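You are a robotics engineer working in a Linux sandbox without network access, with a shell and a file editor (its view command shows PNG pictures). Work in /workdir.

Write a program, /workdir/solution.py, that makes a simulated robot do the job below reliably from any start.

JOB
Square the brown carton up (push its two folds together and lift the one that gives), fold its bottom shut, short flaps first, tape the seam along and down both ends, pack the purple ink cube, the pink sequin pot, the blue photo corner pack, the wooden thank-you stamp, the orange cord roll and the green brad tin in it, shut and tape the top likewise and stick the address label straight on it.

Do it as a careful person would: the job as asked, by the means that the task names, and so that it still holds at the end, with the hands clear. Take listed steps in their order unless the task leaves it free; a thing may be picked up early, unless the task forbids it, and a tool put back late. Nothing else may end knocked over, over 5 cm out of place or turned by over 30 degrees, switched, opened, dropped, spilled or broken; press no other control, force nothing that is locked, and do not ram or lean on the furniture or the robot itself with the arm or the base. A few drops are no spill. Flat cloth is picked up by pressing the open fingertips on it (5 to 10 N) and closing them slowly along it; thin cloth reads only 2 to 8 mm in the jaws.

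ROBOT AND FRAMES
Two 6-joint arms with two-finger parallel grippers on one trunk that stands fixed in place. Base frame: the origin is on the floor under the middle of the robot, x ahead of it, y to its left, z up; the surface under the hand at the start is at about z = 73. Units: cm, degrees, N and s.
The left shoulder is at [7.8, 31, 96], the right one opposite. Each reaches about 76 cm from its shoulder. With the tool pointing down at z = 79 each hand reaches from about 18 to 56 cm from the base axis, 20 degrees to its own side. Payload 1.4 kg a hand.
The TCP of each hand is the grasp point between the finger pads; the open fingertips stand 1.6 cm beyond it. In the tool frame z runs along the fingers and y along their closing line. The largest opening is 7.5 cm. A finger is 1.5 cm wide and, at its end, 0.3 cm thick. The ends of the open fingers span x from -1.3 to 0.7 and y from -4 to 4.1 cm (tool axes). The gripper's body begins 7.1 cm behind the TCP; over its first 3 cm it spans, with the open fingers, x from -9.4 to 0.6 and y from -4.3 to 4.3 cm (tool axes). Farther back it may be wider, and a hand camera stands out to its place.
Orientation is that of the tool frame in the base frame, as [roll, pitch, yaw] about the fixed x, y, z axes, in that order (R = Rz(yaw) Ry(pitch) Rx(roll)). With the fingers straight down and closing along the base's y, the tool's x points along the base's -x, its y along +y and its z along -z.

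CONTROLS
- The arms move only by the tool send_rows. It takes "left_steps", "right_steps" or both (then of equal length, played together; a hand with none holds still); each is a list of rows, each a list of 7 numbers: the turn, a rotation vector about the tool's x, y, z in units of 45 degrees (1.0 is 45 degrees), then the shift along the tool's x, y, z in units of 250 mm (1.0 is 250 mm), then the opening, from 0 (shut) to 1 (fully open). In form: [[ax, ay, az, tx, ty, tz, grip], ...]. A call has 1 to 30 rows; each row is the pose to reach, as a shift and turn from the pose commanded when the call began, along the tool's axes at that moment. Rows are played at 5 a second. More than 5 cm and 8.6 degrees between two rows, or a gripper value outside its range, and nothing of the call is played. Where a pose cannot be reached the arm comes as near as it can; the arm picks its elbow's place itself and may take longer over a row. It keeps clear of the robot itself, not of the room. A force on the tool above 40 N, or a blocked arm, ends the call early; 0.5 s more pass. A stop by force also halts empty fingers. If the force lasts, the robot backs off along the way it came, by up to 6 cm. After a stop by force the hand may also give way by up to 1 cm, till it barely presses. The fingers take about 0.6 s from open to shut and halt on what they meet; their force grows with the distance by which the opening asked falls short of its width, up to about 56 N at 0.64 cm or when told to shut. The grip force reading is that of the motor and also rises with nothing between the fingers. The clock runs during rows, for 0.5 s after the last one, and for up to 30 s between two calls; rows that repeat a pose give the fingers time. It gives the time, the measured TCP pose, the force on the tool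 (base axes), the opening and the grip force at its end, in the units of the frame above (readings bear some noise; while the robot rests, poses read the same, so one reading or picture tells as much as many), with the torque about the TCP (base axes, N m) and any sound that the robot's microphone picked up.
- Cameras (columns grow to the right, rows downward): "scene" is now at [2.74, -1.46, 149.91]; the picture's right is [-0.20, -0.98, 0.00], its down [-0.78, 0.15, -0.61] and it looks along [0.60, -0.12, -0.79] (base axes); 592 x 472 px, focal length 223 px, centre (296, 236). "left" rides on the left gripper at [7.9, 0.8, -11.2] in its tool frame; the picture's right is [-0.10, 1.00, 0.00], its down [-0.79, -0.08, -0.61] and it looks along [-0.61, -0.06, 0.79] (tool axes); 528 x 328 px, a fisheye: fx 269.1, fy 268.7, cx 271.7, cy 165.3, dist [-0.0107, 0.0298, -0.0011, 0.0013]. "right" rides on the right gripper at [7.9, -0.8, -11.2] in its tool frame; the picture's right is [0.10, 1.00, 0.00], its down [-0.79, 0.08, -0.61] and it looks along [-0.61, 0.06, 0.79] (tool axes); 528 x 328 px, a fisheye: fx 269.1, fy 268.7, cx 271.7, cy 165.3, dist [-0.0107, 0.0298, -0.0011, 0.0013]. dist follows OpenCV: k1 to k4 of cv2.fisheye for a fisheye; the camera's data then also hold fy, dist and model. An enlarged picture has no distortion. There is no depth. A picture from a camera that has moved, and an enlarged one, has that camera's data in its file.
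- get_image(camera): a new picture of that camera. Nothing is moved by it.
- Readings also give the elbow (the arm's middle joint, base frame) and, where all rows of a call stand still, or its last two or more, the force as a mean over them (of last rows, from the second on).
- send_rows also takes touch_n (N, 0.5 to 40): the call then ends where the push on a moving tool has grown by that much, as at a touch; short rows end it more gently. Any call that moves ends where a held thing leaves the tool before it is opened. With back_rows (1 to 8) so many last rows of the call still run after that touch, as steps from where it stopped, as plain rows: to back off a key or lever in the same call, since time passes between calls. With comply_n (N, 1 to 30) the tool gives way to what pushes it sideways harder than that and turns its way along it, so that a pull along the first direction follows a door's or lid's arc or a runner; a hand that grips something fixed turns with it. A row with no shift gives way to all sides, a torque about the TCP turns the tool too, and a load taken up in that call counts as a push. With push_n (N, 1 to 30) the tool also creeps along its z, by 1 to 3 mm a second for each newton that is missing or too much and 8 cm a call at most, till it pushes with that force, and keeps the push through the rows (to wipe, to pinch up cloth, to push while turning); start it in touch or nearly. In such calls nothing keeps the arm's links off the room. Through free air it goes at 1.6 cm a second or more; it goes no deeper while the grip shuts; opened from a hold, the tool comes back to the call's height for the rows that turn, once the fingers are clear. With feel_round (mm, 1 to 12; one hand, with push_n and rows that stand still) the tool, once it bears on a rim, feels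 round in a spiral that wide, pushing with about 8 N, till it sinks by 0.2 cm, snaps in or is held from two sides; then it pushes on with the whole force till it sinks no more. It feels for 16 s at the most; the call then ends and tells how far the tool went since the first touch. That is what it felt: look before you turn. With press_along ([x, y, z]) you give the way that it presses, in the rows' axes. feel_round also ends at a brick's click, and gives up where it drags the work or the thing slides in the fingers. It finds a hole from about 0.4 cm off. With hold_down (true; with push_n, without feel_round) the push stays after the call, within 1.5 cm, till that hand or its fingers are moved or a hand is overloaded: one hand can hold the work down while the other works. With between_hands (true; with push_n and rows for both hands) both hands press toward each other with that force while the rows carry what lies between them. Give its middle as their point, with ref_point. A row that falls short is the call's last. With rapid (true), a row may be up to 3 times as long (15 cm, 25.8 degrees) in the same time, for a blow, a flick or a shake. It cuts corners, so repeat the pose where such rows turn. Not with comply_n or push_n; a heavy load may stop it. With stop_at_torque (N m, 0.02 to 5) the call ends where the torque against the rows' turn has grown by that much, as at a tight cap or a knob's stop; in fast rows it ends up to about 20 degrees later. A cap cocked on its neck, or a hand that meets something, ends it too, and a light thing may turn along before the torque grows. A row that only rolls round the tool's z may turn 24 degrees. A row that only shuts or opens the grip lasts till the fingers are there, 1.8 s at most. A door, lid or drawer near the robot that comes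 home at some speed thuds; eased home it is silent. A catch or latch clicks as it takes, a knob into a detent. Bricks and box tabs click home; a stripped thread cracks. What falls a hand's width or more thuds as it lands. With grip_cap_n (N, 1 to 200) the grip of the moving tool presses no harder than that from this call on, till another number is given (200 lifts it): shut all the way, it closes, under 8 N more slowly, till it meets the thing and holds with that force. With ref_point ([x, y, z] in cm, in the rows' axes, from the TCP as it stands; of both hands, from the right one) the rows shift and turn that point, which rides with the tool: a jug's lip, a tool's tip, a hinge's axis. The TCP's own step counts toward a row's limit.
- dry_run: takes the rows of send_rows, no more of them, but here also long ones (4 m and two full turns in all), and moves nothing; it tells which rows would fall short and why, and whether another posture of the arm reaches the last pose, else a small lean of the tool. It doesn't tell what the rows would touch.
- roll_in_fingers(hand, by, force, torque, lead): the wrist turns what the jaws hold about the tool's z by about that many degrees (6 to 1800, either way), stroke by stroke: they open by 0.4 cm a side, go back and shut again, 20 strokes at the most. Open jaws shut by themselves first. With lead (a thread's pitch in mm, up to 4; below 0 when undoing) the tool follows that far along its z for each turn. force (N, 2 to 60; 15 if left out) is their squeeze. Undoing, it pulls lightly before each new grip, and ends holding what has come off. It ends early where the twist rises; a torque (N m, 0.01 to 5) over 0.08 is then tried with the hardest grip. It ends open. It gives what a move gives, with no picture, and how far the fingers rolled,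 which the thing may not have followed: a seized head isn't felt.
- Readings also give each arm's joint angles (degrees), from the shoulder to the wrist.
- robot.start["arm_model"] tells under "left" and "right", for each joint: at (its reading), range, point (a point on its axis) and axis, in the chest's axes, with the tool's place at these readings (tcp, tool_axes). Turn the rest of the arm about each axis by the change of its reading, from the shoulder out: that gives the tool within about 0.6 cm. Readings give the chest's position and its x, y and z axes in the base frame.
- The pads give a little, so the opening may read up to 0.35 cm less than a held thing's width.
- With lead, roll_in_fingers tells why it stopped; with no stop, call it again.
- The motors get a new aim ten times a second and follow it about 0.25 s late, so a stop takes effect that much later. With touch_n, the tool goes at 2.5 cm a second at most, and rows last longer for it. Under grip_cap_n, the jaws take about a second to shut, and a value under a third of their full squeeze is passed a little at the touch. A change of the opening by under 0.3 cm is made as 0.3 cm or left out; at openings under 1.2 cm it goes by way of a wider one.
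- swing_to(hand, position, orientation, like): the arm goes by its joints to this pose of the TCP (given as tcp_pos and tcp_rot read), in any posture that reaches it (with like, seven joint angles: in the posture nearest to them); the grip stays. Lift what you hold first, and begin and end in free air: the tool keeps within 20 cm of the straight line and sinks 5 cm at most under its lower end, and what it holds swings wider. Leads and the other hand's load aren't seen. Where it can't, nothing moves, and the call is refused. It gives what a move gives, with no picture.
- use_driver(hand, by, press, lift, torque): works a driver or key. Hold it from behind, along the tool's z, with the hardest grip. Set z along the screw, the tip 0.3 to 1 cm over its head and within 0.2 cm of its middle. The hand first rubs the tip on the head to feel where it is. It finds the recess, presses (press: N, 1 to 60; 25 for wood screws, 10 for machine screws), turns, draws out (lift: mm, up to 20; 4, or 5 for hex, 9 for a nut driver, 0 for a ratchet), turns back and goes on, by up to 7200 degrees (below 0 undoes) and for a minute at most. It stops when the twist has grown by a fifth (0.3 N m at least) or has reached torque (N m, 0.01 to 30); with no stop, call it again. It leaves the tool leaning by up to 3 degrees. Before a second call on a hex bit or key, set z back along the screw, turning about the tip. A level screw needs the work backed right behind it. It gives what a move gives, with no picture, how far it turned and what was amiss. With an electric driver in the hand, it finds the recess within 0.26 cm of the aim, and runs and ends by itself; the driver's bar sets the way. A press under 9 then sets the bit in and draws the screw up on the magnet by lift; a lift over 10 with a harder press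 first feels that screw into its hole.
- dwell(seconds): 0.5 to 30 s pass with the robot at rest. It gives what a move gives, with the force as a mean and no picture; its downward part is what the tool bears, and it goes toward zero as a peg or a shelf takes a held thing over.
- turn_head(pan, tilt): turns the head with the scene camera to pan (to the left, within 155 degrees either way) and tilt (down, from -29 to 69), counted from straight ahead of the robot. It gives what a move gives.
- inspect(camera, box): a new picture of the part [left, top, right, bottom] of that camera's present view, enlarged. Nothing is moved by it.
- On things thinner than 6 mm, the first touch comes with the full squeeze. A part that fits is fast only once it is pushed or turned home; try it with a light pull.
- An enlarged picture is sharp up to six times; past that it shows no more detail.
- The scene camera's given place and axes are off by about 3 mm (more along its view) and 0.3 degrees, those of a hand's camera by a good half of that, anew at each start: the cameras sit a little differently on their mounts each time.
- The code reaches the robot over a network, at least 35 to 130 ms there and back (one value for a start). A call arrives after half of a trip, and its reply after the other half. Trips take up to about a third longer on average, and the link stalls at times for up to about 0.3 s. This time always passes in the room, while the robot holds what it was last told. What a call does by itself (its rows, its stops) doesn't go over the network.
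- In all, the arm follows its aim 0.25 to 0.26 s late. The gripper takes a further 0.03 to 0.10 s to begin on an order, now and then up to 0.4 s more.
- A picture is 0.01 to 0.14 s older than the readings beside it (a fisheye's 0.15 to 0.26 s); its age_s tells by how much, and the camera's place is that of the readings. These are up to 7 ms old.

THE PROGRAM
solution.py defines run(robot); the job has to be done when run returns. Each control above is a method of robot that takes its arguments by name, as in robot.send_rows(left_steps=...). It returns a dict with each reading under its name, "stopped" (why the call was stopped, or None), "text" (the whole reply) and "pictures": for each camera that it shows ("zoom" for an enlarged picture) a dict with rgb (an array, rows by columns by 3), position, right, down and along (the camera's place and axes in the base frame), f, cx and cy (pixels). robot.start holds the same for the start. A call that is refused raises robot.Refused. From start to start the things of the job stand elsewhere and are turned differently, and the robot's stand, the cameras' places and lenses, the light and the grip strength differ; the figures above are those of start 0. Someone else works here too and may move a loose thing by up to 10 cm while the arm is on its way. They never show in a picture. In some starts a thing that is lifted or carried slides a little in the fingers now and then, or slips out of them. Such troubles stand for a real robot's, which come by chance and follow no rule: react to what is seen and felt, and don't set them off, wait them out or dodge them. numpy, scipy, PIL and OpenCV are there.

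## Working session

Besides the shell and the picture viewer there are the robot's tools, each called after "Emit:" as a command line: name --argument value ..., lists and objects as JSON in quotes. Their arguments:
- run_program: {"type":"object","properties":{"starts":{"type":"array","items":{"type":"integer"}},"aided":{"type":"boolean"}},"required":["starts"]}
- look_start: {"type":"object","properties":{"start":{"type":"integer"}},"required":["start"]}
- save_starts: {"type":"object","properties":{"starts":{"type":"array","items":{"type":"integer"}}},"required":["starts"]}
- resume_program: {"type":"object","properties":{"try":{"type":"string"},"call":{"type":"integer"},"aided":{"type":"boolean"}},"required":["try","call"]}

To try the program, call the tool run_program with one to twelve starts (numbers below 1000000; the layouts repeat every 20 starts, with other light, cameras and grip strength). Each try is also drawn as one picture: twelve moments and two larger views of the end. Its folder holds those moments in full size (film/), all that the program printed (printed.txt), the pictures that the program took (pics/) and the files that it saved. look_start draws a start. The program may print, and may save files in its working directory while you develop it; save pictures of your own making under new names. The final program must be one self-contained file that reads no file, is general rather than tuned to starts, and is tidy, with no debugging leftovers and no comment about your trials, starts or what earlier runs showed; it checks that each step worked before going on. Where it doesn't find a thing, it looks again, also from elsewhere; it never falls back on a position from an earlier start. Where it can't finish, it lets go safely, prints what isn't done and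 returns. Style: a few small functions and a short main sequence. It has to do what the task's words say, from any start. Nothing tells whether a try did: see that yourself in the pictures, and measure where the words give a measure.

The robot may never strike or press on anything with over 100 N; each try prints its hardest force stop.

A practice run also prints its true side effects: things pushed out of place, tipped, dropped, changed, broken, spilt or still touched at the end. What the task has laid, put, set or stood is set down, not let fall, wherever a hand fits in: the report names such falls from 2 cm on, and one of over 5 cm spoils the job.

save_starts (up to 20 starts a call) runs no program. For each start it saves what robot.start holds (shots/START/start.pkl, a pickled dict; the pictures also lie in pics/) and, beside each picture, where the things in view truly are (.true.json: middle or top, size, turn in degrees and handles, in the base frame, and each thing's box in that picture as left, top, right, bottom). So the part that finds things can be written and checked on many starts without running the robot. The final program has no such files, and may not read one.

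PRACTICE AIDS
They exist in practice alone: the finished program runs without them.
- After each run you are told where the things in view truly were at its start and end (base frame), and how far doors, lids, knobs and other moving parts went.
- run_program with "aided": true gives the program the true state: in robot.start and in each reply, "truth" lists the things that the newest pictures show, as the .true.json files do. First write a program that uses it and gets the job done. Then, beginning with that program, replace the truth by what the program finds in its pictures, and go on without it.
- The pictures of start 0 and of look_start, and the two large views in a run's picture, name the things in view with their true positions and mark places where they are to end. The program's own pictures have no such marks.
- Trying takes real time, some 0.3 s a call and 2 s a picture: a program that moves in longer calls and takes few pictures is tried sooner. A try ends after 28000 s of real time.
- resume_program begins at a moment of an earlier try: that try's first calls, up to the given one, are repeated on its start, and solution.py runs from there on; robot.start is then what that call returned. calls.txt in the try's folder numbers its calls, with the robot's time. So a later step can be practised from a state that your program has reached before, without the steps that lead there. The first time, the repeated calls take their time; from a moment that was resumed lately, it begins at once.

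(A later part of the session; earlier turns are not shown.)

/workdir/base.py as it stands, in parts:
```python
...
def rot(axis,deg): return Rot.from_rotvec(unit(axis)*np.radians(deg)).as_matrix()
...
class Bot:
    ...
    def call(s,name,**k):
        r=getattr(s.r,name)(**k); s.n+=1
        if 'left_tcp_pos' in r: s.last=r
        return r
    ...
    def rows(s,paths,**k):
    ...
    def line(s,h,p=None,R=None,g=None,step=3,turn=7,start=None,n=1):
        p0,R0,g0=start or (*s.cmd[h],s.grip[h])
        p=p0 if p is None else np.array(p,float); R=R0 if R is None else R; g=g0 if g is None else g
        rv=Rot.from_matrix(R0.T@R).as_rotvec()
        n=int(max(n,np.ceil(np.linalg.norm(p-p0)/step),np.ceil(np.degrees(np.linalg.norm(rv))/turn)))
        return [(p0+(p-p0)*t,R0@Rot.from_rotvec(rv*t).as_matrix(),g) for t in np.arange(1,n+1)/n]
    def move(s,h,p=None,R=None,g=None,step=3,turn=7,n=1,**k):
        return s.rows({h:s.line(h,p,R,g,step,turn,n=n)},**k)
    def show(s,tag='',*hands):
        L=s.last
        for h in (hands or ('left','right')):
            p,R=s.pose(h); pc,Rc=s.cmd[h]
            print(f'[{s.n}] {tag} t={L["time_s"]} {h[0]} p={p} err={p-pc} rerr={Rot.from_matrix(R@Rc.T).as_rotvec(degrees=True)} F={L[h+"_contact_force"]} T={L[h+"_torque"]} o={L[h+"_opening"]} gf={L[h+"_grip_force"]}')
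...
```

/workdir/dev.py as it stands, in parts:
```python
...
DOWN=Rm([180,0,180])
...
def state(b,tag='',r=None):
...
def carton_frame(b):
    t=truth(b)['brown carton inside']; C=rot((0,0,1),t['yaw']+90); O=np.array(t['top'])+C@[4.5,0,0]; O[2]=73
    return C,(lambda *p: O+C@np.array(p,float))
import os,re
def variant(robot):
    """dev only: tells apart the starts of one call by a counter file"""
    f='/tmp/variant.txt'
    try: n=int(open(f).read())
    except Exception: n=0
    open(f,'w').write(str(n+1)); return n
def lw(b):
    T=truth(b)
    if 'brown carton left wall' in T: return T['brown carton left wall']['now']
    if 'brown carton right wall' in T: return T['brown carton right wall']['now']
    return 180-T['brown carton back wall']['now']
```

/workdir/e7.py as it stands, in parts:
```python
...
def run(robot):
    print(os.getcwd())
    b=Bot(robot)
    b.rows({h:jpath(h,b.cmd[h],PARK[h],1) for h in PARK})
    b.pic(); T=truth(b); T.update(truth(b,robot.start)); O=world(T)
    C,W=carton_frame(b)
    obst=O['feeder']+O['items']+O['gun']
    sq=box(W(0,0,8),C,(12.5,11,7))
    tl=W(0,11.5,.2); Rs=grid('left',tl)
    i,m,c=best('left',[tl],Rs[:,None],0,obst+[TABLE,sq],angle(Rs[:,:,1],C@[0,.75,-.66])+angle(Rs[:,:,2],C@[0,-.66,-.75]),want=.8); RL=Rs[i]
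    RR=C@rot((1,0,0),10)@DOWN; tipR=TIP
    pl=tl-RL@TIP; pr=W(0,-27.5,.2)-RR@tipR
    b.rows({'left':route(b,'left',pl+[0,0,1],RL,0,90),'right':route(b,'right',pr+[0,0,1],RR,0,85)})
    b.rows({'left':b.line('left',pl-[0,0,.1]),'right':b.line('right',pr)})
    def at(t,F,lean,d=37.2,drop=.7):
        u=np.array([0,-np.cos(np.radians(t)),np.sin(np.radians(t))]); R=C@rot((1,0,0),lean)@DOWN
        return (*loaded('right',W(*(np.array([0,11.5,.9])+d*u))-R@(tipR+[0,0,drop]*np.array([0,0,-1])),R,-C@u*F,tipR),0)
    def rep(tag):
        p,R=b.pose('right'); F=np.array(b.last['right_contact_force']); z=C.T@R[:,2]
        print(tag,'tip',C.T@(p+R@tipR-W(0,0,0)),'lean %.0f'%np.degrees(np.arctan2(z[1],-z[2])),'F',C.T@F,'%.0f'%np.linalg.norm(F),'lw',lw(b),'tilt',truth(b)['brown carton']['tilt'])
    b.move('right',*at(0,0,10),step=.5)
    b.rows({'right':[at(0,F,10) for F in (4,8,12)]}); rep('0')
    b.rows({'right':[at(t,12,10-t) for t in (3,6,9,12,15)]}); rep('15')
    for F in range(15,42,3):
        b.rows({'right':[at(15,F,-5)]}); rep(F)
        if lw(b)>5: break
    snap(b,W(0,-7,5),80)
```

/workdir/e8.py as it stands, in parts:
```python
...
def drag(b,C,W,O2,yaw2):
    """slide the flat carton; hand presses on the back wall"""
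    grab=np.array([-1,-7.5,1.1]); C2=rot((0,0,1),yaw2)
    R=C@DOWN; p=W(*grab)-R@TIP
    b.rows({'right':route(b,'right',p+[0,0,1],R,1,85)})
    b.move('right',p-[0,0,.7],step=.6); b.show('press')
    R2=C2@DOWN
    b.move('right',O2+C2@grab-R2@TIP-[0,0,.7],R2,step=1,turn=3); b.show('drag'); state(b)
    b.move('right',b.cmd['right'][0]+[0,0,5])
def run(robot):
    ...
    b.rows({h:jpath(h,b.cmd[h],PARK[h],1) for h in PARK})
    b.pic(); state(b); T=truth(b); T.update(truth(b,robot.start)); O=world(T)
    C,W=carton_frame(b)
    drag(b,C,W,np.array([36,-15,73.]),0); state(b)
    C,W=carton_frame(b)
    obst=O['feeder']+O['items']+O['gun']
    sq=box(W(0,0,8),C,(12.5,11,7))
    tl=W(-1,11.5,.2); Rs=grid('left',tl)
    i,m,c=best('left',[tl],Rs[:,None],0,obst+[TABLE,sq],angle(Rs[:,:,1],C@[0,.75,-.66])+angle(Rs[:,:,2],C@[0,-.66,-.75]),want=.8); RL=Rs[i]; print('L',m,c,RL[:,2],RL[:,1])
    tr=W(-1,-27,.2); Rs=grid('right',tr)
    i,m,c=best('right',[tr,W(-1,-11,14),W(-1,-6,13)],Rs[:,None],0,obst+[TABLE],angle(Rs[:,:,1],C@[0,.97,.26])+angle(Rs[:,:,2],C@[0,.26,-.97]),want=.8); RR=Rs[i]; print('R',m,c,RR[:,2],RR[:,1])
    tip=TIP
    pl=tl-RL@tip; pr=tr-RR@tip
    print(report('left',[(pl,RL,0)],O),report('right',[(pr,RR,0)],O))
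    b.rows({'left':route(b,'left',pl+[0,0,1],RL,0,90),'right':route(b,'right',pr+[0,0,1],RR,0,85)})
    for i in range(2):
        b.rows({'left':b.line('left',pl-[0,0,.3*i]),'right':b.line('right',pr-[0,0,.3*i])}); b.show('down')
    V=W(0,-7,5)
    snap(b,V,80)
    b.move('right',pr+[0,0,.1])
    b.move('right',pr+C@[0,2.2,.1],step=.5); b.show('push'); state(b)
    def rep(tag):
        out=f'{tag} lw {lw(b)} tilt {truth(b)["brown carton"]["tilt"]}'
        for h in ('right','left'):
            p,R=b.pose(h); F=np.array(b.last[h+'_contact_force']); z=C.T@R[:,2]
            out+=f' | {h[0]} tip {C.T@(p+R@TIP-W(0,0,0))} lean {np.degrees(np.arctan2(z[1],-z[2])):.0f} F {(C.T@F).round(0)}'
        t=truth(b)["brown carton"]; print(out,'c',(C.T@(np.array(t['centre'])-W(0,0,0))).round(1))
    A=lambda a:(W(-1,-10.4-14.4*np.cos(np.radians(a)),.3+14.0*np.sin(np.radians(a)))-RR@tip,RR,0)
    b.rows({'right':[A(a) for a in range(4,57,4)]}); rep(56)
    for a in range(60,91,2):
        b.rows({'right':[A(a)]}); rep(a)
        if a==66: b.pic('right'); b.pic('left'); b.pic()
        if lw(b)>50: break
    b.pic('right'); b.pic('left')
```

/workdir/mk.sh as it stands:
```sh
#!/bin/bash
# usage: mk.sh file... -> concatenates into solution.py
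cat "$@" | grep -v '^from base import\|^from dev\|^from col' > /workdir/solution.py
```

Emit:
run_program --starts '[1]' --aided true

```text
start 1: the program ran to its end; ended at 32 s after 27 calls; force stops 0; side effects: swap carton right is still touched; swap carton left is still touched; picture: runs/016_start1/film.png
truly, at the start (base frame, cm): brown carton middle [41.7, -12.7, 73.2], turned -106.0 degrees; purple ink cube middle [35.2, 30.9, 74.6], turned -102.0 degrees; brown carton inside top [37.4, -11.5, 80.8], turned -106.0 degrees; pink sequin pot middle [34.1, 23.4, 74.8], turned -97.0 degrees; blue photo corner pack middle [33.0, 15.9, 74.7], turned -101.0 degrees; wooden thank-you stamp middle [42.7, 29.8, 74.7], turned -96.0 degrees; orange cord roll middle [41.6, 22.3, 74.9], turned -100.0 degrees; green brad tin middle [40.5, 14.8, 74.5], turned -95.0 degrees; address label middle [55.6, 11.2, 80.5], turned -80.0 degrees; brown carton left bottom flap middle [34.5, -7.0, 73.8], turned to 0.0 degrees (shut 90.0, open 0.0); brown carton front bottom flap middle [33.2, -10.2, 73.2], turned to 0.0 degrees (shut 90.0, open 0.0); brown carton left wall middle [42.7, -9.3, 73.8], turned to 2.0 degrees (shut 90.0, open 0.0); brown carton back bottom flap middle [29.0, -24.6, 74.1], turned to 0.0 degrees (shut 90.0, open 0.0); supplies tray middle [37.9, 22.8, 73.5], turned -98.0 degrees; brown carton back wall middle [37.5, -27.1, 74.1], turned to 178.0 degrees (shut 90.0, open 0.0); brown carton left top flap middle [50.8, -11.7, 73.8], turned to 0.0 degrees (shut 90.0, open 0.0)
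truly, at the end (base frame, cm): brown carton middle [40.8, -12.2, 73.2], turned -103.0 degrees; purple ink cube middle [35.2, 30.9, 74.6], turned -102.0 degrees; brown carton inside top [36.4, -11.2, 80.9], turned -103.0 degrees; pink sequin pot middle [34.1, 23.4, 74.8], turned -97.0 degrees; blue photo corner pack middle [33.0, 15.9, 74.7], turned -101.0 degrees; orange cord roll middle [41.6, 22.3, 74.9], turned -100.0 degrees; green brad tin middle [40.5, 14.8, 74.5], turned -95.0 degrees; address label middle [55.6, 11.2, 80.5], turned -80.0 degrees; brown carton left wall middle [42.6, -4.2, 80.5], turned to 67.2 degrees (shut 90.0, open 0.0); brown carton right wall middle [37.6, -25.9, 80.2], turned to 67.1 degrees (shut 90.0, open 0.0); brown carton left bottom flap middle [34.4, -2.3, 80.5], turned to 0.0 degrees (shut 90.0, open 0.0); brown carton right bottom flap middle [29.3, -24.0, 80.2], turned to 0.1 degrees (shut 90.0, open 0.0); brown carton back wall middle [39.5, -17.9, 87.4], turned to 112.9 degrees (shut 90.0, open 0.0); brown carton left top flap middle [50.9, -6.1, 80.5], turned to 0.0 degrees (shut 90.0, open 0.0); brown carton back bottom flap middle [30.8, -15.9, 87.4], turned to 0.0 degrees (shut 90.0, open 0.0); brown carton front bottom flap middle [32.1, -10.2, 73.2], turned to 0.1 degrees (shut 90.0, open 0.0)
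truly, parts that move: brown carton left bottom flap turns from 90 (shut) to 0 (open) degrees: 0 at the start, 0 to 0 on the way, 0 at the end; brown carton front bottom flap turns from 90 (shut) to 0 (open) degrees: 0 at the start, 0 to 0.1 on the way, 0.1 at the end; brown carton left wall turns from 90 (shut) to 0 (open) degrees: 2 at the start, 2 to 67.2 on the way, 67.2 at the end; brown carton back bottom flap turns from 90 (shut) to 0 (open) degrees: 0 at the start, 0 to 0 on the way, 0 at the end; brown carton back wall turns from 90 (shut) to 0 (open) degrees: 178 at the start, 112.9 to 178 on the way, 112.9 at the end; brown carton left top flap turns from 90 (shut) to 0 (open) degrees: 0 at the start, 0 to 0 on the way, 0 at the end; window handle turns from 0 (shut) to 90 (open) degrees: 0 at the start, 0 to 0 on the way, 0 at the end; brown carton back top flap turns from 90 (shut) to 0 (open) degrees: 0 at the start, 0 to 0 on the way, 0 at the end
 table:1.8 feeder:1.1 items:6.6 gun:41.3 right margin 58 table:2.6 feeder:45.3 items:50.3 gun:3.8
[8] down t=19.0 l p=[41.86 -0.89 74.68] err=[-0.04 -0.01  0.2 ] rerr=[0.23 0.16 0.11] F=[-0.2, 1.2, 2.3] T=[0.07, 0.03, 0.02] o=0.0 gf=36.3
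[8] down t=19.0 r p=[ 33.45 -39.85  75.07] err=[-0.19 -0.15  0.29] rerr=[-0.31  0.32  0.2 ] F=[-0.4, 0.9, 0.4] T=[-0.01, 0.05, 0.02] o=0.0 gf=38.3
[9] down t=19.8 l p=[41.75 -0.98 74.62] err=[-0.15 -0.1   0.44] rerr=[-0.36  0.63  0.07] F=[0.1, 1.5, 4.9] T=[0.07, -0.01, -0.02] o=0.0 gf=37.7
[9] down t=19.8 r p=[ 33.52 -39.76  74.62] err=[-0.12 -0.06  0.14] rerr=[-0.28  0.41  0.41] F=[-1.1, 1.1, 1.0] T=[-0.02, 0.0, 0.05] o=0.0 gf=38.5
[11]  C[40.5, -13.3, 73.2] yaw-102.0 tilt0 in[36.2, -12.4, 80.8],-102.0 lw=2 lbf=0 bw=178 ltf=0 bbf=0 fbf=0 ftf=0
[13] push t=22.2 l p=[41.75 -0.98 74.62] err=[-0.15 -0.1   0.44] rerr=[-0.46  0.66  0.07] F=[-0.5, 1.0, 4.9] T=[-0.01, 0.03, 0.0] o=0.0 gf=37.1
[13] push t=22.2 r p=[ 34.02 -38.01  74.77] err=[-0.07 -0.46 -0.11] rerr=[-1.3   0.54  0.71] F=[-0.7, -2.6, -0.1] T=[0.01, 0.0, 0.07] o=0.0 gf=38.8
[13]  C[40.7, -12.7, 73.2] yaw-102.0 tilt0 in[36.4, -11.8, 80.9],-102.0 lw=2 lbf=0 bw=178 ltf=0 bbf=0 fbf=0 btf=0
56 lw 2.0 tilt 18 | r tip [ -1.72 -22.62  11.71] lean -1 F [ -0. -15.   4.] | l tip [-1.14 11.57  0.32] lean -36 F [-0.  5.  7.] c [-0.1  1.5  3.6]
60 lw 2.0 tilt 19 | r tip [ -1.8  -22.32  12.32] lean -2 F [ -2. -15.   5.] | l tip [-1.15 11.6   0.31] lean -36 F [0. 5. 8.] c [-0.   1.7  3.8]
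62 lw 2.0 tilt 20 | r tip [ -1.82 -22.13  12.61] lean -3 F [ -0. -17.   6.] | l tip [-1.13 11.66  0.31] lean -36 F [1. 7. 9.] c [-0.1  1.8  3.9]
64 lw 2.0 tilt 20 | r tip [ -1.91 -21.95  12.9 ] lean -4 F [ -2. -18.   6.] | l tip [-1.13 11.71  0.31] lean -36 F [1. 7. 9.] c [-0.1  1.8  4. ]
66 lw 2.0 tilt 21 | r tip [ -2.02 -21.78  13.1 ] lean -5 F [ -1. -19.   6.] | l tip [-1.12 11.73  0.31] lean -36 F [1. 7. 8.] c [-0.2  1.8  4.1]
68 lw 2.0 tilt 21 | r tip [ -2.09 -21.65  13.3 ] lean -6 F [ -1. -21.   6.] | l tip [-1.13 11.76  0.31] lean -36 F [1. 6. 9.] c [-0.2  1.9  4.1]
70 lw 2.0 tilt 21 | r tip [ -2.14 -21.55  13.41] lean -7 F [ -2. -21.   8.] | l tip [-1.15 11.76  0.3 ] lean -36 F [1. 8. 9.] c [-0.2  1.9  4.2]
72 lw 29.1 tilt 11 | r tip [ -2.22 -20.58  13.48] lean -6 F [ -1. -10.   3.] | l tip [-1.15 11.78  0.31] lean -36 F [1. 5. 8.] c [-0.2  1.4  2.3]
74 lw 66.9 tilt 0 | r tip [ -1.57 -15.95  13.67] lean 6 F [-1. -5.  6.] | l tip [-1.15 11.77  0.31] lean -36 F [1. 6. 9.] c [-0.   1.2  0.2]
```

```bash
cd /workdir; python - <<'E'
s=open('dev.py').read()
i=s.index("def variant"); j=s.index("def lw")
s=s[:i]+"def variant(): return int(re.findall(r'start(\\d+)',os.getcwd())[-1])//20\n"+s[j:]
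open('dev.py','w').write(s)
s=open('e7.py').read()
s=s.replace("    print(os.getcwd())\n","    tilt,lean,lift=[(8,-15,0),(12,-25,0),(8,-15,.25),(20,-20,0)][variant()%4]; print(tilt,lean,lift)\n")
i=s.index("    b.rows({'right':[at(t,12")
s=s[:i]+'''    b.rows({'right':[at(tilt*t,8,10+(lean-10)*t,drop=1) for t in np.linspace(0,1,9)[1:]]}); rep('up')
    for F in range(12,37,3):
        b.rows({'right':[at(tilt,F,lean,drop=1)]}); rep(F)
        if lw(b)>5: break
'''
s=s.replace("b.line('left',pl-[0,0,.1])","b.line('left',pl+[0,0,lift*2-.1])").replace("'tip',C.T@(p+R@tipR-W(0,0,0)),","").replace("'F',C.T@F,","'F',")
open('e7.py','w').write(s)
E
./mk.sh base.py dev.py col.py e7.py
```

```text
(no output)
```

Emit:
run_program --starts '[1,21,41]' --aided true

```text
start 1: the program ran to its end; ended at 22 s after 16 calls; force stops 0; side effects: swap carton left is still touched; swap label feed is still touched; swap label is still touched; swap carton back is still touched; picture: runs/017_start1/film.png
truly, at the start (base frame, cm): brown carton middle [41.7, -12.7, 73.2], turned -106.0 degrees; purple ink cube middle [35.2, 30.9, 74.6], turned -102.0 degrees; brown carton inside top [37.4, -11.5, 80.8], turned -106.0 degrees; pink sequin pot middle [34.1, 23.4, 74.8], turned -97.0 degrees; blue photo corner pack middle [33.0, 15.9, 74.7], turned -101.0 degrees; wooden thank-you stamp middle [42.7, 29.8, 74.7], turned -96.0 degrees; orange cord roll middle [41.6, 22.3, 74.9], turned -100.0 degrees; green brad tin middle [40.5, 14.8, 74.5], turned -95.0 degrees; address label middle [55.6, 11.2, 80.5], turned -80.0 degrees; brown carton left bottom flap middle [34.5, -7.0, 73.8], turned to 0.0 degrees (shut 90.0, open 0.0); brown carton front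 bottom flap middle [33.2, -10.2, 73.2], turned to 0.0 degrees (shut 90.0, open 0.0); brown carton left wall middle [42.7, -9.3, 73.8], turned to 2.0 degrees (shut 90.0, open 0.0); brown carton back bottom flap middle [29.0, -24.6, 74.1], turned to 0.0 degrees (shut 90.0, open 0.0); supplies tray middle [37.9, 22.8, 73.5], turned -98.0 degrees; brown carton back wall middle [37.5, -27.1, 74.1], turned to 178.0 degrees (shut 90.0, open 0.0); brown carton left top flap middle [50.8, -11.7, 73.8], turned to 0.0 degrees (shut 90.0, open 0.0)
truly, at the end (base frame, cm): brown carton middle [42.9, -10.0, 74.5], turned -106.0 degrees; purple ink cube middle [35.2, 30.9, 74.6], turned -102.0 degrees; brown carton inside top [38.9, -7.9, 82.1], turned -106.0 degrees; pink sequin pot middle [34.1, 23.4, 74.8], turned -97.0 degrees; blue photo corner pack middle [33.0, 15.9, 74.7], turned -101.0 degrees; wooden thank-you stamp middle [42.7, 29.8, 74.7], turned -96.0 degrees; orange cord roll middle [41.6, 22.3, 74.9], turned -100.0 degrees; green brad tin middle [40.5, 14.8, 74.5], turned -95.0 degrees; address label middle [55.7, 11.2, 80.4], turned -80.0 degrees; brown carton left wall middle [43.9, -6.6, 74.7], turned to 2.1 degrees (shut 90.0, open 0.0); brown carton back wall middle [38.8, -24.2, 77.3], turned to 178.0 degrees (shut 90.0, open 0.0); brown carton right bottom flap middle [29.6, -25.3, 77.0], turned to -0.0 degrees (shut 90.0, open 0.0); brown carton left top flap middle [52.0, -8.9, 74.7], turned to 0.0 degrees (shut 90.0, open 0.0); brown carton left bottom flap middle [35.7, -4.2, 74.7], turned to 0.0 degrees (shut 90.0, open 0.0); brown carton back bottom flap middle [30.3, -21.7, 77.3], turned to 0.0 degrees (shut 90.0, open 0.0); brown carton back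 top flap middle [47.3, -26.6, 77.2], turned to 0.0 degrees (shut 90.0, open 0.0)
truly, parts that move: brown carton left bottom flap turns from 90 (shut) to 0 (open) degrees: 0 at the start, 0 to 0 on the way, 0 at the end; brown carton front bottom flap turns from 90 (shut) to 0 (open) degrees: 0 at the start, 0 to 0 on the way, 0 at the end; brown carton left wall turns from 90 (shut) to 0 (open) degrees: 2 at the start, 2 to 2.1 on the way, 2.1 at the end; brown carton back bottom flap turns from 90 (shut) to 0 (open) degrees: 0 at the start, 0 to 0 on the way, 0 at the end; brown carton back wall turns from 90 (shut) to 0 (open) degrees: 178 at the start, 178 to 178 on the way, 178 at the end; brown carton left top flap turns from 90 (shut) to 0 (open) degrees: 0 at the start, 0 to 0 on the way, 0 at the end; window handle turns from 0 (shut) to 90 (open) degrees: 0 at the start, 0 to 0 on the way, 0 at the end; brown carton front top flap turns from 90 (shut) to 0 (open) degrees: 0 at the start, 0 to 0 on the way, 0 at the end
8 -15 0
0 lean 13 F 9 lw 2.0 tilt 0
up lean -12 F 7 lw 2.0 tilt 7
12 lean -12 F 8 lw 2.0 tilt 7
15 lean -12 F 12 lw 2.0 tilt 7
18 lean -11 F 14 lw 2.0 tilt 7
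21 lean -11 F 17 lw 2.0 tilt 7
24 lean -11 F 19 lw 2.0 tilt 7
27 lean -11 F 22 lw 2.0 tilt 7
30 lean -7 F 21 lw 2.0 tilt 7
33 lean -7 F 25 lw 2.1 tilt 7
36 lean -7 F 26 lw 2.1 tilt 7

start 21: the program ran to its end; ended at 23 s after 16 calls; force stops 0; side effects: swap carton left is still touched; swap label feed is still touched; swap label is still touched; swap carton back is still touched; picture: runs/017_start21/film.png
truly, at the start (base frame, cm): brown carton middle [41.7, -12.7, 73.2], turned -106.0 degrees; purple ink cube middle [35.2, 30.9, 74.6], turned -102.0 degrees; brown carton inside top [37.4, -11.5, 80.8], turned -106.0 degrees; pink sequin pot middle [34.1, 23.4, 74.8], turned -97.0 degrees; blue photo corner pack middle [33.0, 15.9, 74.7], turned -101.0 degrees; wooden thank-you stamp middle [42.7, 29.8, 74.7], turned -96.0 degrees; orange cord roll middle [41.6, 22.3, 74.9], turned -100.0 degrees; green brad tin middle [40.5, 14.8, 74.5], turned -95.0 degrees; address label middle [55.6, 11.2, 80.5], turned -80.0 degrees; brown carton left bottom flap middle [34.5, -7.0, 73.8], turned to 0.0 degrees (shut 90.0, open 0.0); brown carton front bottom flap middle [33.2, -10.2, 73.2], turned to 0.0 degrees (shut 90.0, open 0.0); brown carton left wall middle [42.7, -9.3, 73.8], turned to 2.0 degrees (shut 90.0, open 0.0); supplies tray middle [37.9, 22.8, 73.5], turned -98.0 degrees; brown carton back bottom flap middle [29.0, -24.6, 74.1], turned to 0.0 degrees (shut 90.0, open 0.0); brown carton left top flap middle [50.8, -11.7, 73.8], turned to 0.0 degrees (shut 90.0, open 0.0); brown carton back wall middle [37.5, -27.1, 74.1], turned to 178.0 degrees (shut 90.0, open 0.0)
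truly, at the end (base frame, cm): brown carton middle [42.6, -10.6, 75.2], turned -106.0 degrees; purple ink cube middle [35.2, 30.9, 74.6], turned -102.0 degrees; brown carton inside top [38.7, -8.0, 82.7], turned -106.0 degrees; pink sequin pot middle [34.1, 23.4, 74.8], turned -97.0 degrees; blue photo corner pack middle [33.0, 15.9, 74.7], turned -101.0 degrees; wooden thank-you stamp middle [42.7, 29.8, 74.7], turned -96.0 degrees; orange cord roll middle [41.6, 22.3, 74.9], turned -100.0 degrees; green brad tin middle [40.5, 14.8, 74.5], turned -95.0 degrees; address label middle [55.7, 11.3, 81.2], turned -80.0 degrees; brown carton left wall middle [43.6, -7.1, 75.2], turned to 2.0 degrees (shut 90.0, open 0.0); brown carton back wall middle [38.6, -24.6, 78.8], turned to 178.0 degrees (shut 90.0, open 0.0); brown carton left top flap middle [51.8, -9.5, 75.2], turned to 0.0 degrees (shut 90.0, open 0.0); brown carton left bottom flap middle [35.4, -4.8, 75.2], turned to 0.0 degrees (shut 90.0, open 0.0); brown carton back bottom flap middle [30.1, -22.1, 78.8], turned to 0.0 degrees (shut 90.0, open 0.0); brown carton back top flap middle [47.1, -27.0, 78.8], turned to 0.0 degrees (shut 90.0, open 0.0); brown carton front top flap middle [51.1, -13.0, 75.2], turned to 0.0 degrees (shut 90.0, open 0.0)
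truly, parts that move: brown carton left bottom flap turns from 90 (shut) to 0 (open) degrees: 0 at the start, 0 to 0 on the way, 0 at the end; brown carton front bottom flap turns from 90 (shut) to 0 (open) degrees: 0 at the start, 0 to 0 on the way, 0 at the end; brown carton left wall turns from 90 (shut) to 0 (open) degrees: 2 at the start, 2 to 2 on the way, 2 at the end; brown carton back bottom flap turns from 90 (shut) to 0 (open) degrees: 0 at the start, 0 to 0 on the way, 0 at the end; brown carton left top flap turns from 90 (shut) to 0 (open) degrees: 0 at the start, 0 to 0 on the way, 0 at the end; brown carton back wall turns from 90 (shut) to 0 (open) degrees: 178 at the start, 178 to 178 on the way, 178 at the end; window handle turns from 0 (shut) to 90 (open) degrees: 0 at the start, 0 to 0 on the way, 0 at the end; brown carton front top flap turns from 90 (shut) to 0 (open) degrees: 0 at the start, 0 to 0 on the way, 0 at the end
12 -25 0
0 lean 12 F 11 lw 2.0 tilt 0
up lean -23 F 8 lw 2.0 tilt 11
12 lean -23 F 12 lw 2.0 tilt 11
15 lean -22 F 12 lw 2.0 tilt 11
18 lean -22 F 15 lw 2.0 tilt 11
21 lean -20 F 15 lw 2.0 tilt 11
24 lean -20 F 17 lw 2.0 tilt 11
27 lean -19 F 19 lw 2.0 tilt 11
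30 lean -19 F 22 lw 2.0 tilt 11
33 lean -19 F 26 lw 2.0 tilt 11
36 lean -18 F 30 lw 2.0 tilt 11

start 41: the program crashed; ended at 13 s after 6 calls; force stops 0; side effects: swap carton left is still touched; swap carton right is still touched; picture: runs/017_start41/film.png
truly, at the start (base frame, cm): purple ink cube middle [35.2, 30.9, 74.6], turned -102.0 degrees; brown carton inside top [37.4, -11.5, 80.8], turned -106.0 degrees; pink sequin pot middle [34.1, 23.4, 74.8], turned -97.0 degrees; blue photo corner pack middle [33.0, 15.9, 74.7], turned -101.0 degrees; wooden thank-you stamp middle [42.7, 29.8, 74.7], turned -96.0 degrees; orange cord roll middle [41.6, 22.3, 74.9], turned -100.0 degrees; green brad tin middle [40.5, 14.8, 74.5], turned -95.0 degrees; address label middle [55.6, 11.2, 80.5], turned -80.0 degrees; brown carton front bottom flap middle [33.2, -10.2, 73.2], turned to 0.0 degrees (shut 90.0, open 0.0); brown carton left bottom flap middle [34.5, -7.0, 73.8], turned to 0.0 degrees (shut 90.0, open 0.0); brown carton left wall middle [42.7, -9.3, 73.8], turned to 2.0 degrees (shut 90.0, open 0.0); brown carton back bottom flap middle [29.0, -24.6, 74.1], turned to 0.0 degrees (shut 90.0, open 0.0); brown carton back wall middle [37.5, -27.1, 74.1], turned to 178.0 degrees (shut 90.0, open 0.0); brown carton left top flap middle [50.8, -11.7, 73.8], turned to 0.0 degrees (shut 90.0, open 0.0); brown carton front top flap middle [50.2, -15.2, 73.2], turned to 0.0 degrees (shut 90.0, open 0.0); supplies tray middle [37.9, 22.8, 73.5], turned -98.0 degrees
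truly, at the end (base frame, cm): purple ink cube middle [35.2, 30.9, 74.6], turned -102.0 degrees; brown carton inside top [37.8, -10.1, 80.9], turned -106.0 degrees; pink sequin pot middle [34.1, 23.4, 74.8], turned -97.0 degrees; blue photo corner pack middle [33.0, 15.9, 74.7], turned -101.0 degrees; wooden thank-you stamp middle [42.7, 29.8, 74.7], turned -96.0 degrees; orange cord roll middle [41.6, 22.3, 74.9], turned -100.0 degrees; green brad tin middle [40.5, 14.8, 74.5], turned -95.0 degrees; address label middle [55.6, 11.2, 80.5], turned -80.0 degrees; brown carton right wall middle [37.0, -29.1, 73.6], turned to 2.0 degrees (shut 90.0, open 0.0); brown carton left wall middle [43.0, -8.0, 73.9], turned to 2.0 degrees (shut 90.0, open 0.0); brown carton right bottom flap middle [28.8, -26.8, 73.6], turned to -0.0 degrees (shut 90.0, open 0.0); brown carton back wall middle [38.0, -25.7, 74.2], turned to 178.0 degrees (shut 90.0, open 0.0); brown carton left bottom flap middle [34.9, -5.6, 73.9], turned to 0.0 degrees (shut 90.0, open 0.0); brown carton left top flap middle [51.2, -10.3, 73.9], turned to 0.0 degrees (shut 90.0, open 0.0); brown carton back bottom flap middle [29.4, -23.3, 74.2], turned to 0.0 degrees (shut 90.0, open 0.0); brown carton back top flap middle [46.5, -28.2, 74.2], turned to 0.0 degrees (shut 90.0, open 0.0)
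truly, parts that move: brown carton front bottom flap turns from 90 (shut) to 0 (open) degrees: 0 at the start, 0 to 0 on the way, 0 at the end; brown carton left bottom flap turns from 90 (shut) to 0 (open) degrees: 0 at the start, 0 to 0 on the way, 0 at the end; brown carton left wall turns from 90 (shut) to 0 (open) degrees: 2 at the start, 2 to 2 on the way, 2 at the end; brown carton back bottom flap turns from 90 (shut) to 0 (open) degrees: 0 at the start, 0 to 0 on the way, 0 at the end; brown carton back wall turns from 90 (shut) to 0 (open) degrees: 178 at the start, 178 to 178 on the way, 178 at the end; brown carton left top flap turns from 90 (shut) to 0 (open) degrees: 0 at the start, 0 to 0 on the way, 0 at the end; brown carton front top flap turns from 90 (shut) to 0 (open) degrees: 0 at the start, 0 to 0 on the way, 0 at the end; window handle turns from 0 (shut) to 90 (open) degrees: 0 at the start, 0 to 0 on the way, 0 at the end
8 -15 0.25
Traceback (most recent call last):
  File "solution.py", line 275, in run
    b.rows({'right':[at(0,F,10) for F in (4,8,12)]}); rep('0')
                                                      ~~~^^^^^
  File "solution.py", line 273, in rep
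    print(tag,'lean %.0f'%np.degrees(np.arctan2(z[1],-z[2])),'F','%.0f'%np.linalg.norm(F),'lw',lw(b),'tilt',truth(b)['brown carton']['tilt'])
                                                                                                            ~~~~~~~~^^^^^^^^^^^^^^^^
KeyError: 'brown carton'
```

```bash
cd /workdir; python - <<'E'
s=open('e8.py').read()
i=s.index("    for a in range(60,91,2)")
s=s[:i]+'''    for a in range(60,91,4):
        b.rows({'right':[A(a)]})
        if lw(b)>50: break
    def F(): return (C.T@np.array(b.last['right_contact_force'])).round(1)
    def B(a,lean=10):
        R=C@rot((1,0,0),lean)@DOWN
        return (W(-1,-10.2-14.4*np.cos(np.radians(a)),.3+14.0*np.sin(np.radians(a)))-R@tip,R,0)
    cur=a
    for top in (70,90,100):
        b.rows({'right':[B(x) for x in np.linspace(cur,top,12)[1:]]}); m=lw(b); f=F()
        out=f'max {m} F {f} back:'
        cur=top
        while True:
            b.rows({'right':[B(cur-4),B(cur-8)]}); cur-=8; out+=f' {lw(b)} {F()[1:]}'
            if lw(b)>cur+4 or cur<10: break
        print(out)
        b.call('dwell',seconds=10); print('after 10 s',lw(b))
    b.rows({'right':[B(x) for x in np.linspace(cur,100,14)[1:]]}); m=lw(b)
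    b.call('dwell',seconds=20); print('held',m,lw(b),F())
    b.rows({'right':[B(x) for x in np.linspace(100,25,20)[1:]]}); print('rest',lw(b))
    for k in range(3):
        b.rows({'right':[B(x) for x in np.linspace(25,100,14)[1:]]}); m=lw(b)
        b.rows({'right':[B(x) for x in np.linspace(100,25,14)[1:]]}); print(m,'rest',lw(b))
'''
s=s.replace("b.show(","(lambda *a:0)(").replace("state(b)","pass").replace("print('L'","(lambda *a:0)('L'").replace("print('R'","(lambda *a:0)('R'").replace("print(report","(lambda *a:0)(report")
open('e9.py','w').write(s)
E
./mk.sh base.py dev.py col.py e9.py
```

```text
(no output)
```

Emit:
run_program --starts '[1]' --aided true

```text
start 1: the program ran to its end; ended at 146 s after 65 calls; force stops 0; side effects: swap carton is still touched; picture: runs/018_start1/film.png
truly, at the start (base frame, cm): brown carton middle [41.7, -12.7, 73.2], turned -106.0 degrees; purple ink cube middle [35.2, 30.9, 74.6], turned -102.0 degrees; brown carton inside top [37.4, -11.5, 80.8], turned -106.0 degrees; pink sequin pot middle [34.1, 23.4, 74.8], turned -97.0 degrees; blue photo corner pack middle [33.0, 15.9, 74.7], turned -101.0 degrees; wooden thank-you stamp middle [42.7, 29.8, 74.7], turned -96.0 degrees; orange cord roll middle [41.6, 22.3, 74.9], turned -100.0 degrees; green brad tin middle [40.5, 14.8, 74.5], turned -95.0 degrees; address label middle [55.6, 11.2, 80.5], turned -80.0 degrees; brown carton left bottom flap middle [34.5, -7.0, 73.8], turned to 0.0 degrees (shut 90.0, open 0.0); brown carton front bottom flap middle [33.2, -10.2, 73.2], turned to 0.0 degrees (shut 90.0, open 0.0); brown carton left wall middle [42.7, -9.3, 73.8], turned to 2.0 degrees (shut 90.0, open 0.0); brown carton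 back bottom flap middle [29.0, -24.6, 74.1], turned to 0.0 degrees (shut 90.0, open 0.0); supplies tray middle [37.9, 22.8, 73.5], turned -98.0 degrees; brown carton back wall middle [37.5, -27.1, 74.1], turned to 178.0 degrees (shut 90.0, open 0.0); brown carton left top flap middle [50.8, -11.7, 73.8], turned to 0.0 degrees (shut 90.0, open 0.0)
truly, at the end (base frame, cm): brown carton middle [41.2, -12.3, 73.2], turned -103.0 degrees; purple ink cube middle [35.2, 30.9, 74.6], turned -102.0 degrees; brown carton inside top [36.9, -11.2, 80.8], turned -103.0 degrees; pink sequin pot middle [34.1, 23.4, 74.8], turned -97.0 degrees; blue photo corner pack middle [33.0, 15.9, 74.7], turned -101.0 degrees; wooden thank-you stamp middle [42.7, 29.8, 74.7], turned -96.0 degrees; orange cord roll middle [41.6, 22.3, 74.9], turned -100.0 degrees; green brad tin middle [40.5, 14.8, 74.5], turned -95.0 degrees; address label middle [55.6, 11.2, 80.5], turned -80.0 degrees; brown carton left wall middle [42.0, -8.8, 74.2], turned to 5.1 degrees (shut 90.0, open 0.0); brown carton right wall middle [36.9, -30.3, 73.8], turned to 5.1 degrees (shut 90.0, open 0.0); brown carton left bottom flap middle [33.8, -6.8, 74.2], turned to 0.0 degrees (shut 90.0, open 0.0); brown carton back wall middle [37.8, -26.8, 74.9], turned to 174.9 degrees (shut 90.0, open 0.0); brown carton right bottom flap middle [28.7, -28.3, 73.8], turned to 0.0 degrees (shut 90.0, open 0.0); brown carton left top flap middle [50.3, -10.8, 74.2], turned to 0.0 degrees (shut 90.0, open 0.0); brown carton back bottom flap middle [29.1, -24.7, 74.9], turned to 0.0 degrees (shut 90.0, open 0.0)
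truly, parts that move: brown carton left bottom flap turns from 90 (shut) to 0 (open) degrees: 0 at the start, 0 to 0 on the way, 0 at the end; brown carton front bottom flap turns from 90 (shut) to 0 (open) degrees: 0 at the start, 0 to 0.2 on the way, 0.2 at the end; brown carton left wall turns from 90 (shut) to 0 (open) degrees: 2 at the start, 2 to 81.5 on the way, 5.1 at the end; brown carton back bottom flap turns from 90 (shut) to 0 (open) degrees: 0 at the start, 0 to 0 on the way, 0 at the end; brown carton back wall turns from 90 (shut) to 0 (open) degrees: 178 at the start, 98.5 to 178 on the way, 174.9 at the end; brown carton left top flap turns from 90 (shut) to 0 (open) degrees: 0 at the start, 0 to 0 on the way, 0 at the end; window handle turns from 0 (shut) to 90 (open) degrees: 0 at the start, 0 to 0 on the way, 0 at the end; brown carton back top flap turns from 90 (shut) to 0 (open) degrees: 0 at the start, 0 to 0 on the way, 0 at the end
[11]  C[40.7, -13.2, 73.2] yaw-103.0 tilt0 in[36.4, -12.3, 80.8],-103.0 lw=2 lbf=0 bw=178 ltf=0 bbf=0 fbf=0 ftf=0
56 lw 2.0 tilt 18 | r tip [ -1.66 -22.6   11.74] lean -1 F [ -1. -15.   4.] | l tip [-1.11 11.57  0.34] lean -36 F [0. 5. 8.] c [-0.   1.5  3.6]
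max 68.8 F [ 0.4 -1.3  1.3] back: 61.3 [-1.7  0.4] 52.5 [-0.9  1. ] 46.3 [-1.   0.9] 39.2 [0.2 1. ] 30.8 [0.4 0.1] 23.1 [-1.   1.3] 16.0 [-0.4  2. ] 8.1 [-0.7  1.8]
after 10 s 8.0
max 81.5 F [ 3.5 -6.2 24.7] back: 76.6 [-7.1 24.7] 67.0 [-6.8 14.5] 59.1 [-3.6  5.3] 52.7 [-3.2  2.8] 46.1 [-2.1  1.6] 39.2 [-1.1  1.2] 32.0 [-1.1  0.4] 24.5 [-0.3  1. ] 17.2 [0.6 1.3] 12.0 [0.3 1.3] 5.1 [-0.4  0.4]
after 10 s 5.1
max 5.2 F [-0.9 -1.3 -0.8] back: 5.2 [1.1 0.1] 5.2 [0.2 0.5] 5.2 [ 0.9 -0.7] 5.2 [ 1.1 -0.8] 5.2 [0.4 0.2] 5.2 [-0.7  0.3] 5.2 [0.3 0.7] 5.2 [ 0.5 -0.2] 5.2 [-0.1  0.2] 5.2 [0.3 1.4] 5.2 [1.5 1.1] 5.1 [-0.4  1.6]
after 10 s 5.1
held 5.1 5.1 [ 0.2 -0.6  0.8]
rest 5.1
5.1 rest 5.1
5.1 rest 5.1
5.1 rest 5.1
```

```bash
cd /workdir; python - <<'E'
s=open('e9.py').read()
i=s.index("    def B(a,lean")
s=s[:i]+'''    def B(a,out=0):
        R=C@rot((1,0,0),20)@DOWN; a=np.radians(a)
        return (W(0,-11-15*np.cos(a)-.4*np.sin(a)-.5-out,15*np.sin(a)-.6)-R@tip,R,0)
    def release():
        m=lw(b); f=F(); p,R=b.cmd['right']
        b.move('right',p+C@[0,-5,0],step=2.5); a1=lw(b)
        b.move('right',p+C@[0,-16,0],step=3.5); a2=lw(b)
        b.call('dwell',seconds=10); print('max',m,f,'released',a1,a2,'after 10 s',lw(b))
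    release()
    for top,hold in ((80,0),(92,0),(92,20),(92,0),(105,0)):
        C,W=carton_frame(b); a=lw(b)
        b.move('right',*B(a,3)); b.move('right',*B(a),step=1)
        b.rows({'right':[B(x,-.6) for x in np.linspace(a,top,20)[1:]]})
        if hold: b.call('dwell',seconds=hold)
        release()
'''
open('e10.py','w').write(s)
E
./mk.sh base.py dev.py col.py e10.py
```

```text
(no output)
```

Emit:
run_program --starts '[1]' --aided true

```text
start 1: the program ran to its end; ended at 162 s after 53 calls; force stops 0; side effects: none; picture: runs/019_start1/film.png
truly, at the start (base frame, cm): brown carton middle [41.7, -12.7, 73.2], turned -106.0 degrees; purple ink cube middle [35.2, 30.9, 74.6], turned -102.0 degrees; brown carton inside top [37.4, -11.5, 80.8], turned -106.0 degrees; pink sequin pot middle [34.1, 23.4, 74.8], turned -97.0 degrees; blue photo corner pack middle [33.0, 15.9, 74.7], turned -101.0 degrees; wooden thank-you stamp middle [42.7, 29.8, 74.7], turned -96.0 degrees; orange cord roll middle [41.6, 22.3, 74.9], turned -100.0 degrees; green brad tin middle [40.5, 14.8, 74.5], turned -95.0 degrees; address label middle [55.6, 11.2, 80.5], turned -80.0 degrees; brown carton left bottom flap middle [34.5, -7.0, 73.8], turned to 0.0 degrees (shut 90.0, open 0.0); brown carton front bottom flap middle [33.2, -10.2, 73.2], turned to 0.0 degrees (shut 90.0, open 0.0); brown carton left wall middle [42.7, -9.3, 73.8], turned to 2.0 degrees (shut 90.0, open 0.0); brown carton back bottom flap middle [29.0, -24.6, 74.1], turned to 0.0 degrees (shut 90.0, open 0.0); supplies tray middle [37.9, 22.8, 73.5], turned -98.0 degrees; brown carton back wall middle [37.5, -27.1, 74.1], turned to 178.0 degrees (shut 90.0, open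 0.0); brown carton left top flap middle [50.8, -11.7, 73.8], turned to 0.0 degrees (shut 90.0, open 0.0)
truly, at the end (base frame, cm): brown carton middle [40.7, -12.5, 73.2], turned -102.0 degrees; purple ink cube middle [35.2, 30.9, 74.6], turned -102.0 degrees; brown carton inside top [36.4, -11.5, 80.8], turned -102.0 degrees; pink sequin pot middle [34.1, 23.4, 74.8], turned -97.0 degrees; blue photo corner pack middle [33.0, 15.9, 74.7], turned -101.0 degrees; wooden thank-you stamp middle [42.7, 29.8, 74.7], turned -96.0 degrees; orange cord roll middle [41.6, 22.3, 74.9], turned -100.0 degrees; green brad tin middle [40.5, 14.8, 74.5], turned -95.0 degrees; address label middle [55.6, 11.2, 80.5], turned -80.0 degrees; brown carton left wall middle [42.0, -6.7, 78.9], turned to 45.7 degrees (shut 90.0, open 0.0); brown carton left bottom flap middle [33.7, -4.9, 78.9], turned to 0.0 degrees (shut 90.0, open 0.0); brown carton left top flap middle [50.3, -8.6, 78.8], turned to 1.0 degrees (shut 90.0, open 0.0); brown carton right wall middle [37.2, -28.5, 78.6], turned to 45.7 degrees (shut 90.0, open 0.0); brown carton back wall middle [38.5, -22.7, 84.3], turned to 134.3 degrees (shut 90.0, open 0.0); brown carton front bottom flap middle [32.1, -10.5, 73.2], turned to 0.2 degrees (shut 90.0, open 0.0); brown carton right bottom flap middle [28.9, -26.6, 78.6], turned to 0.0 degrees (shut 90.0, open 0.0)
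truly, parts that move: brown carton left bottom flap turns from 90 (shut) to 0 (open) degrees: 0 at the start, 0 to 0 on the way, 0 at the end; brown carton front bottom flap turns from 90 (shut) to 0 (open) degrees: 0 at the start, 0 to 0.2 on the way, 0.2 at the end; brown carton left wall turns from 90 (shut) to 0 (open) degrees: 2 at the start, 2 to 104.8 on the way, 45.7 at the end; brown carton back bottom flap turns from 90 (shut) to 0 (open) degrees: 0 at the start, 0 to 0 on the way, 0 at the end; brown carton back wall turns from 90 (shut) to 0 (open) degrees: 178 at the start, 75.2 to 178 on the way, 134.3 at the end; brown carton left top flap turns from 90 (shut) to 0 (open) degrees: 0 at the start, 0 to 6.8 on the way, 1 at the end; window handle turns from 0 (shut) to 90 (open) degrees: 0 at the start, 0 to 0 on the way, 0 at the end; brown carton back top flap turns from 90 (shut) to 0 (open) degrees: 0 at the start, 0 to 0 on the way, 0 at the end
[11]  C[40.6, -13.3, 73.2] yaw-102.0 tilt0 in[36.3, -12.4, 80.8],-102.0 lw=2 lbf=0 bw=178 ltf=0 bbf=0 fbf=0 btf=0
56 lw 2.0 tilt 18 | r tip [ -1.63 -22.59  11.69] lean -1 F [ -2. -15.   4.] | l tip [-1.05 11.58  0.34] lean -36 F [1. 5. 8.] c [-0.1  1.5  3.6]
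max 70.8 [-2.3 -4.   4.4] released 47.6 19.8 after 10 s 19.8
max 78.1 [-0.2 -1.9  0.1] released 50.6 22.9 after 10 s 22.9
max 25.1 [-1.6 -1.6 -0.9] released 25.1 25.1 after 10 s 25.1
max 88.9 [-0.6 -2.6  0.2] released 66.5 40.5 after 10 s 40.5
max 91.1 [ 0.  -1.6 -0.1] released 67.9 40.7 after 10 s 40.7
max 104.8 [-2.7 -6.7  1.4] released 84.6 45.7 after 10 s 45.7
```

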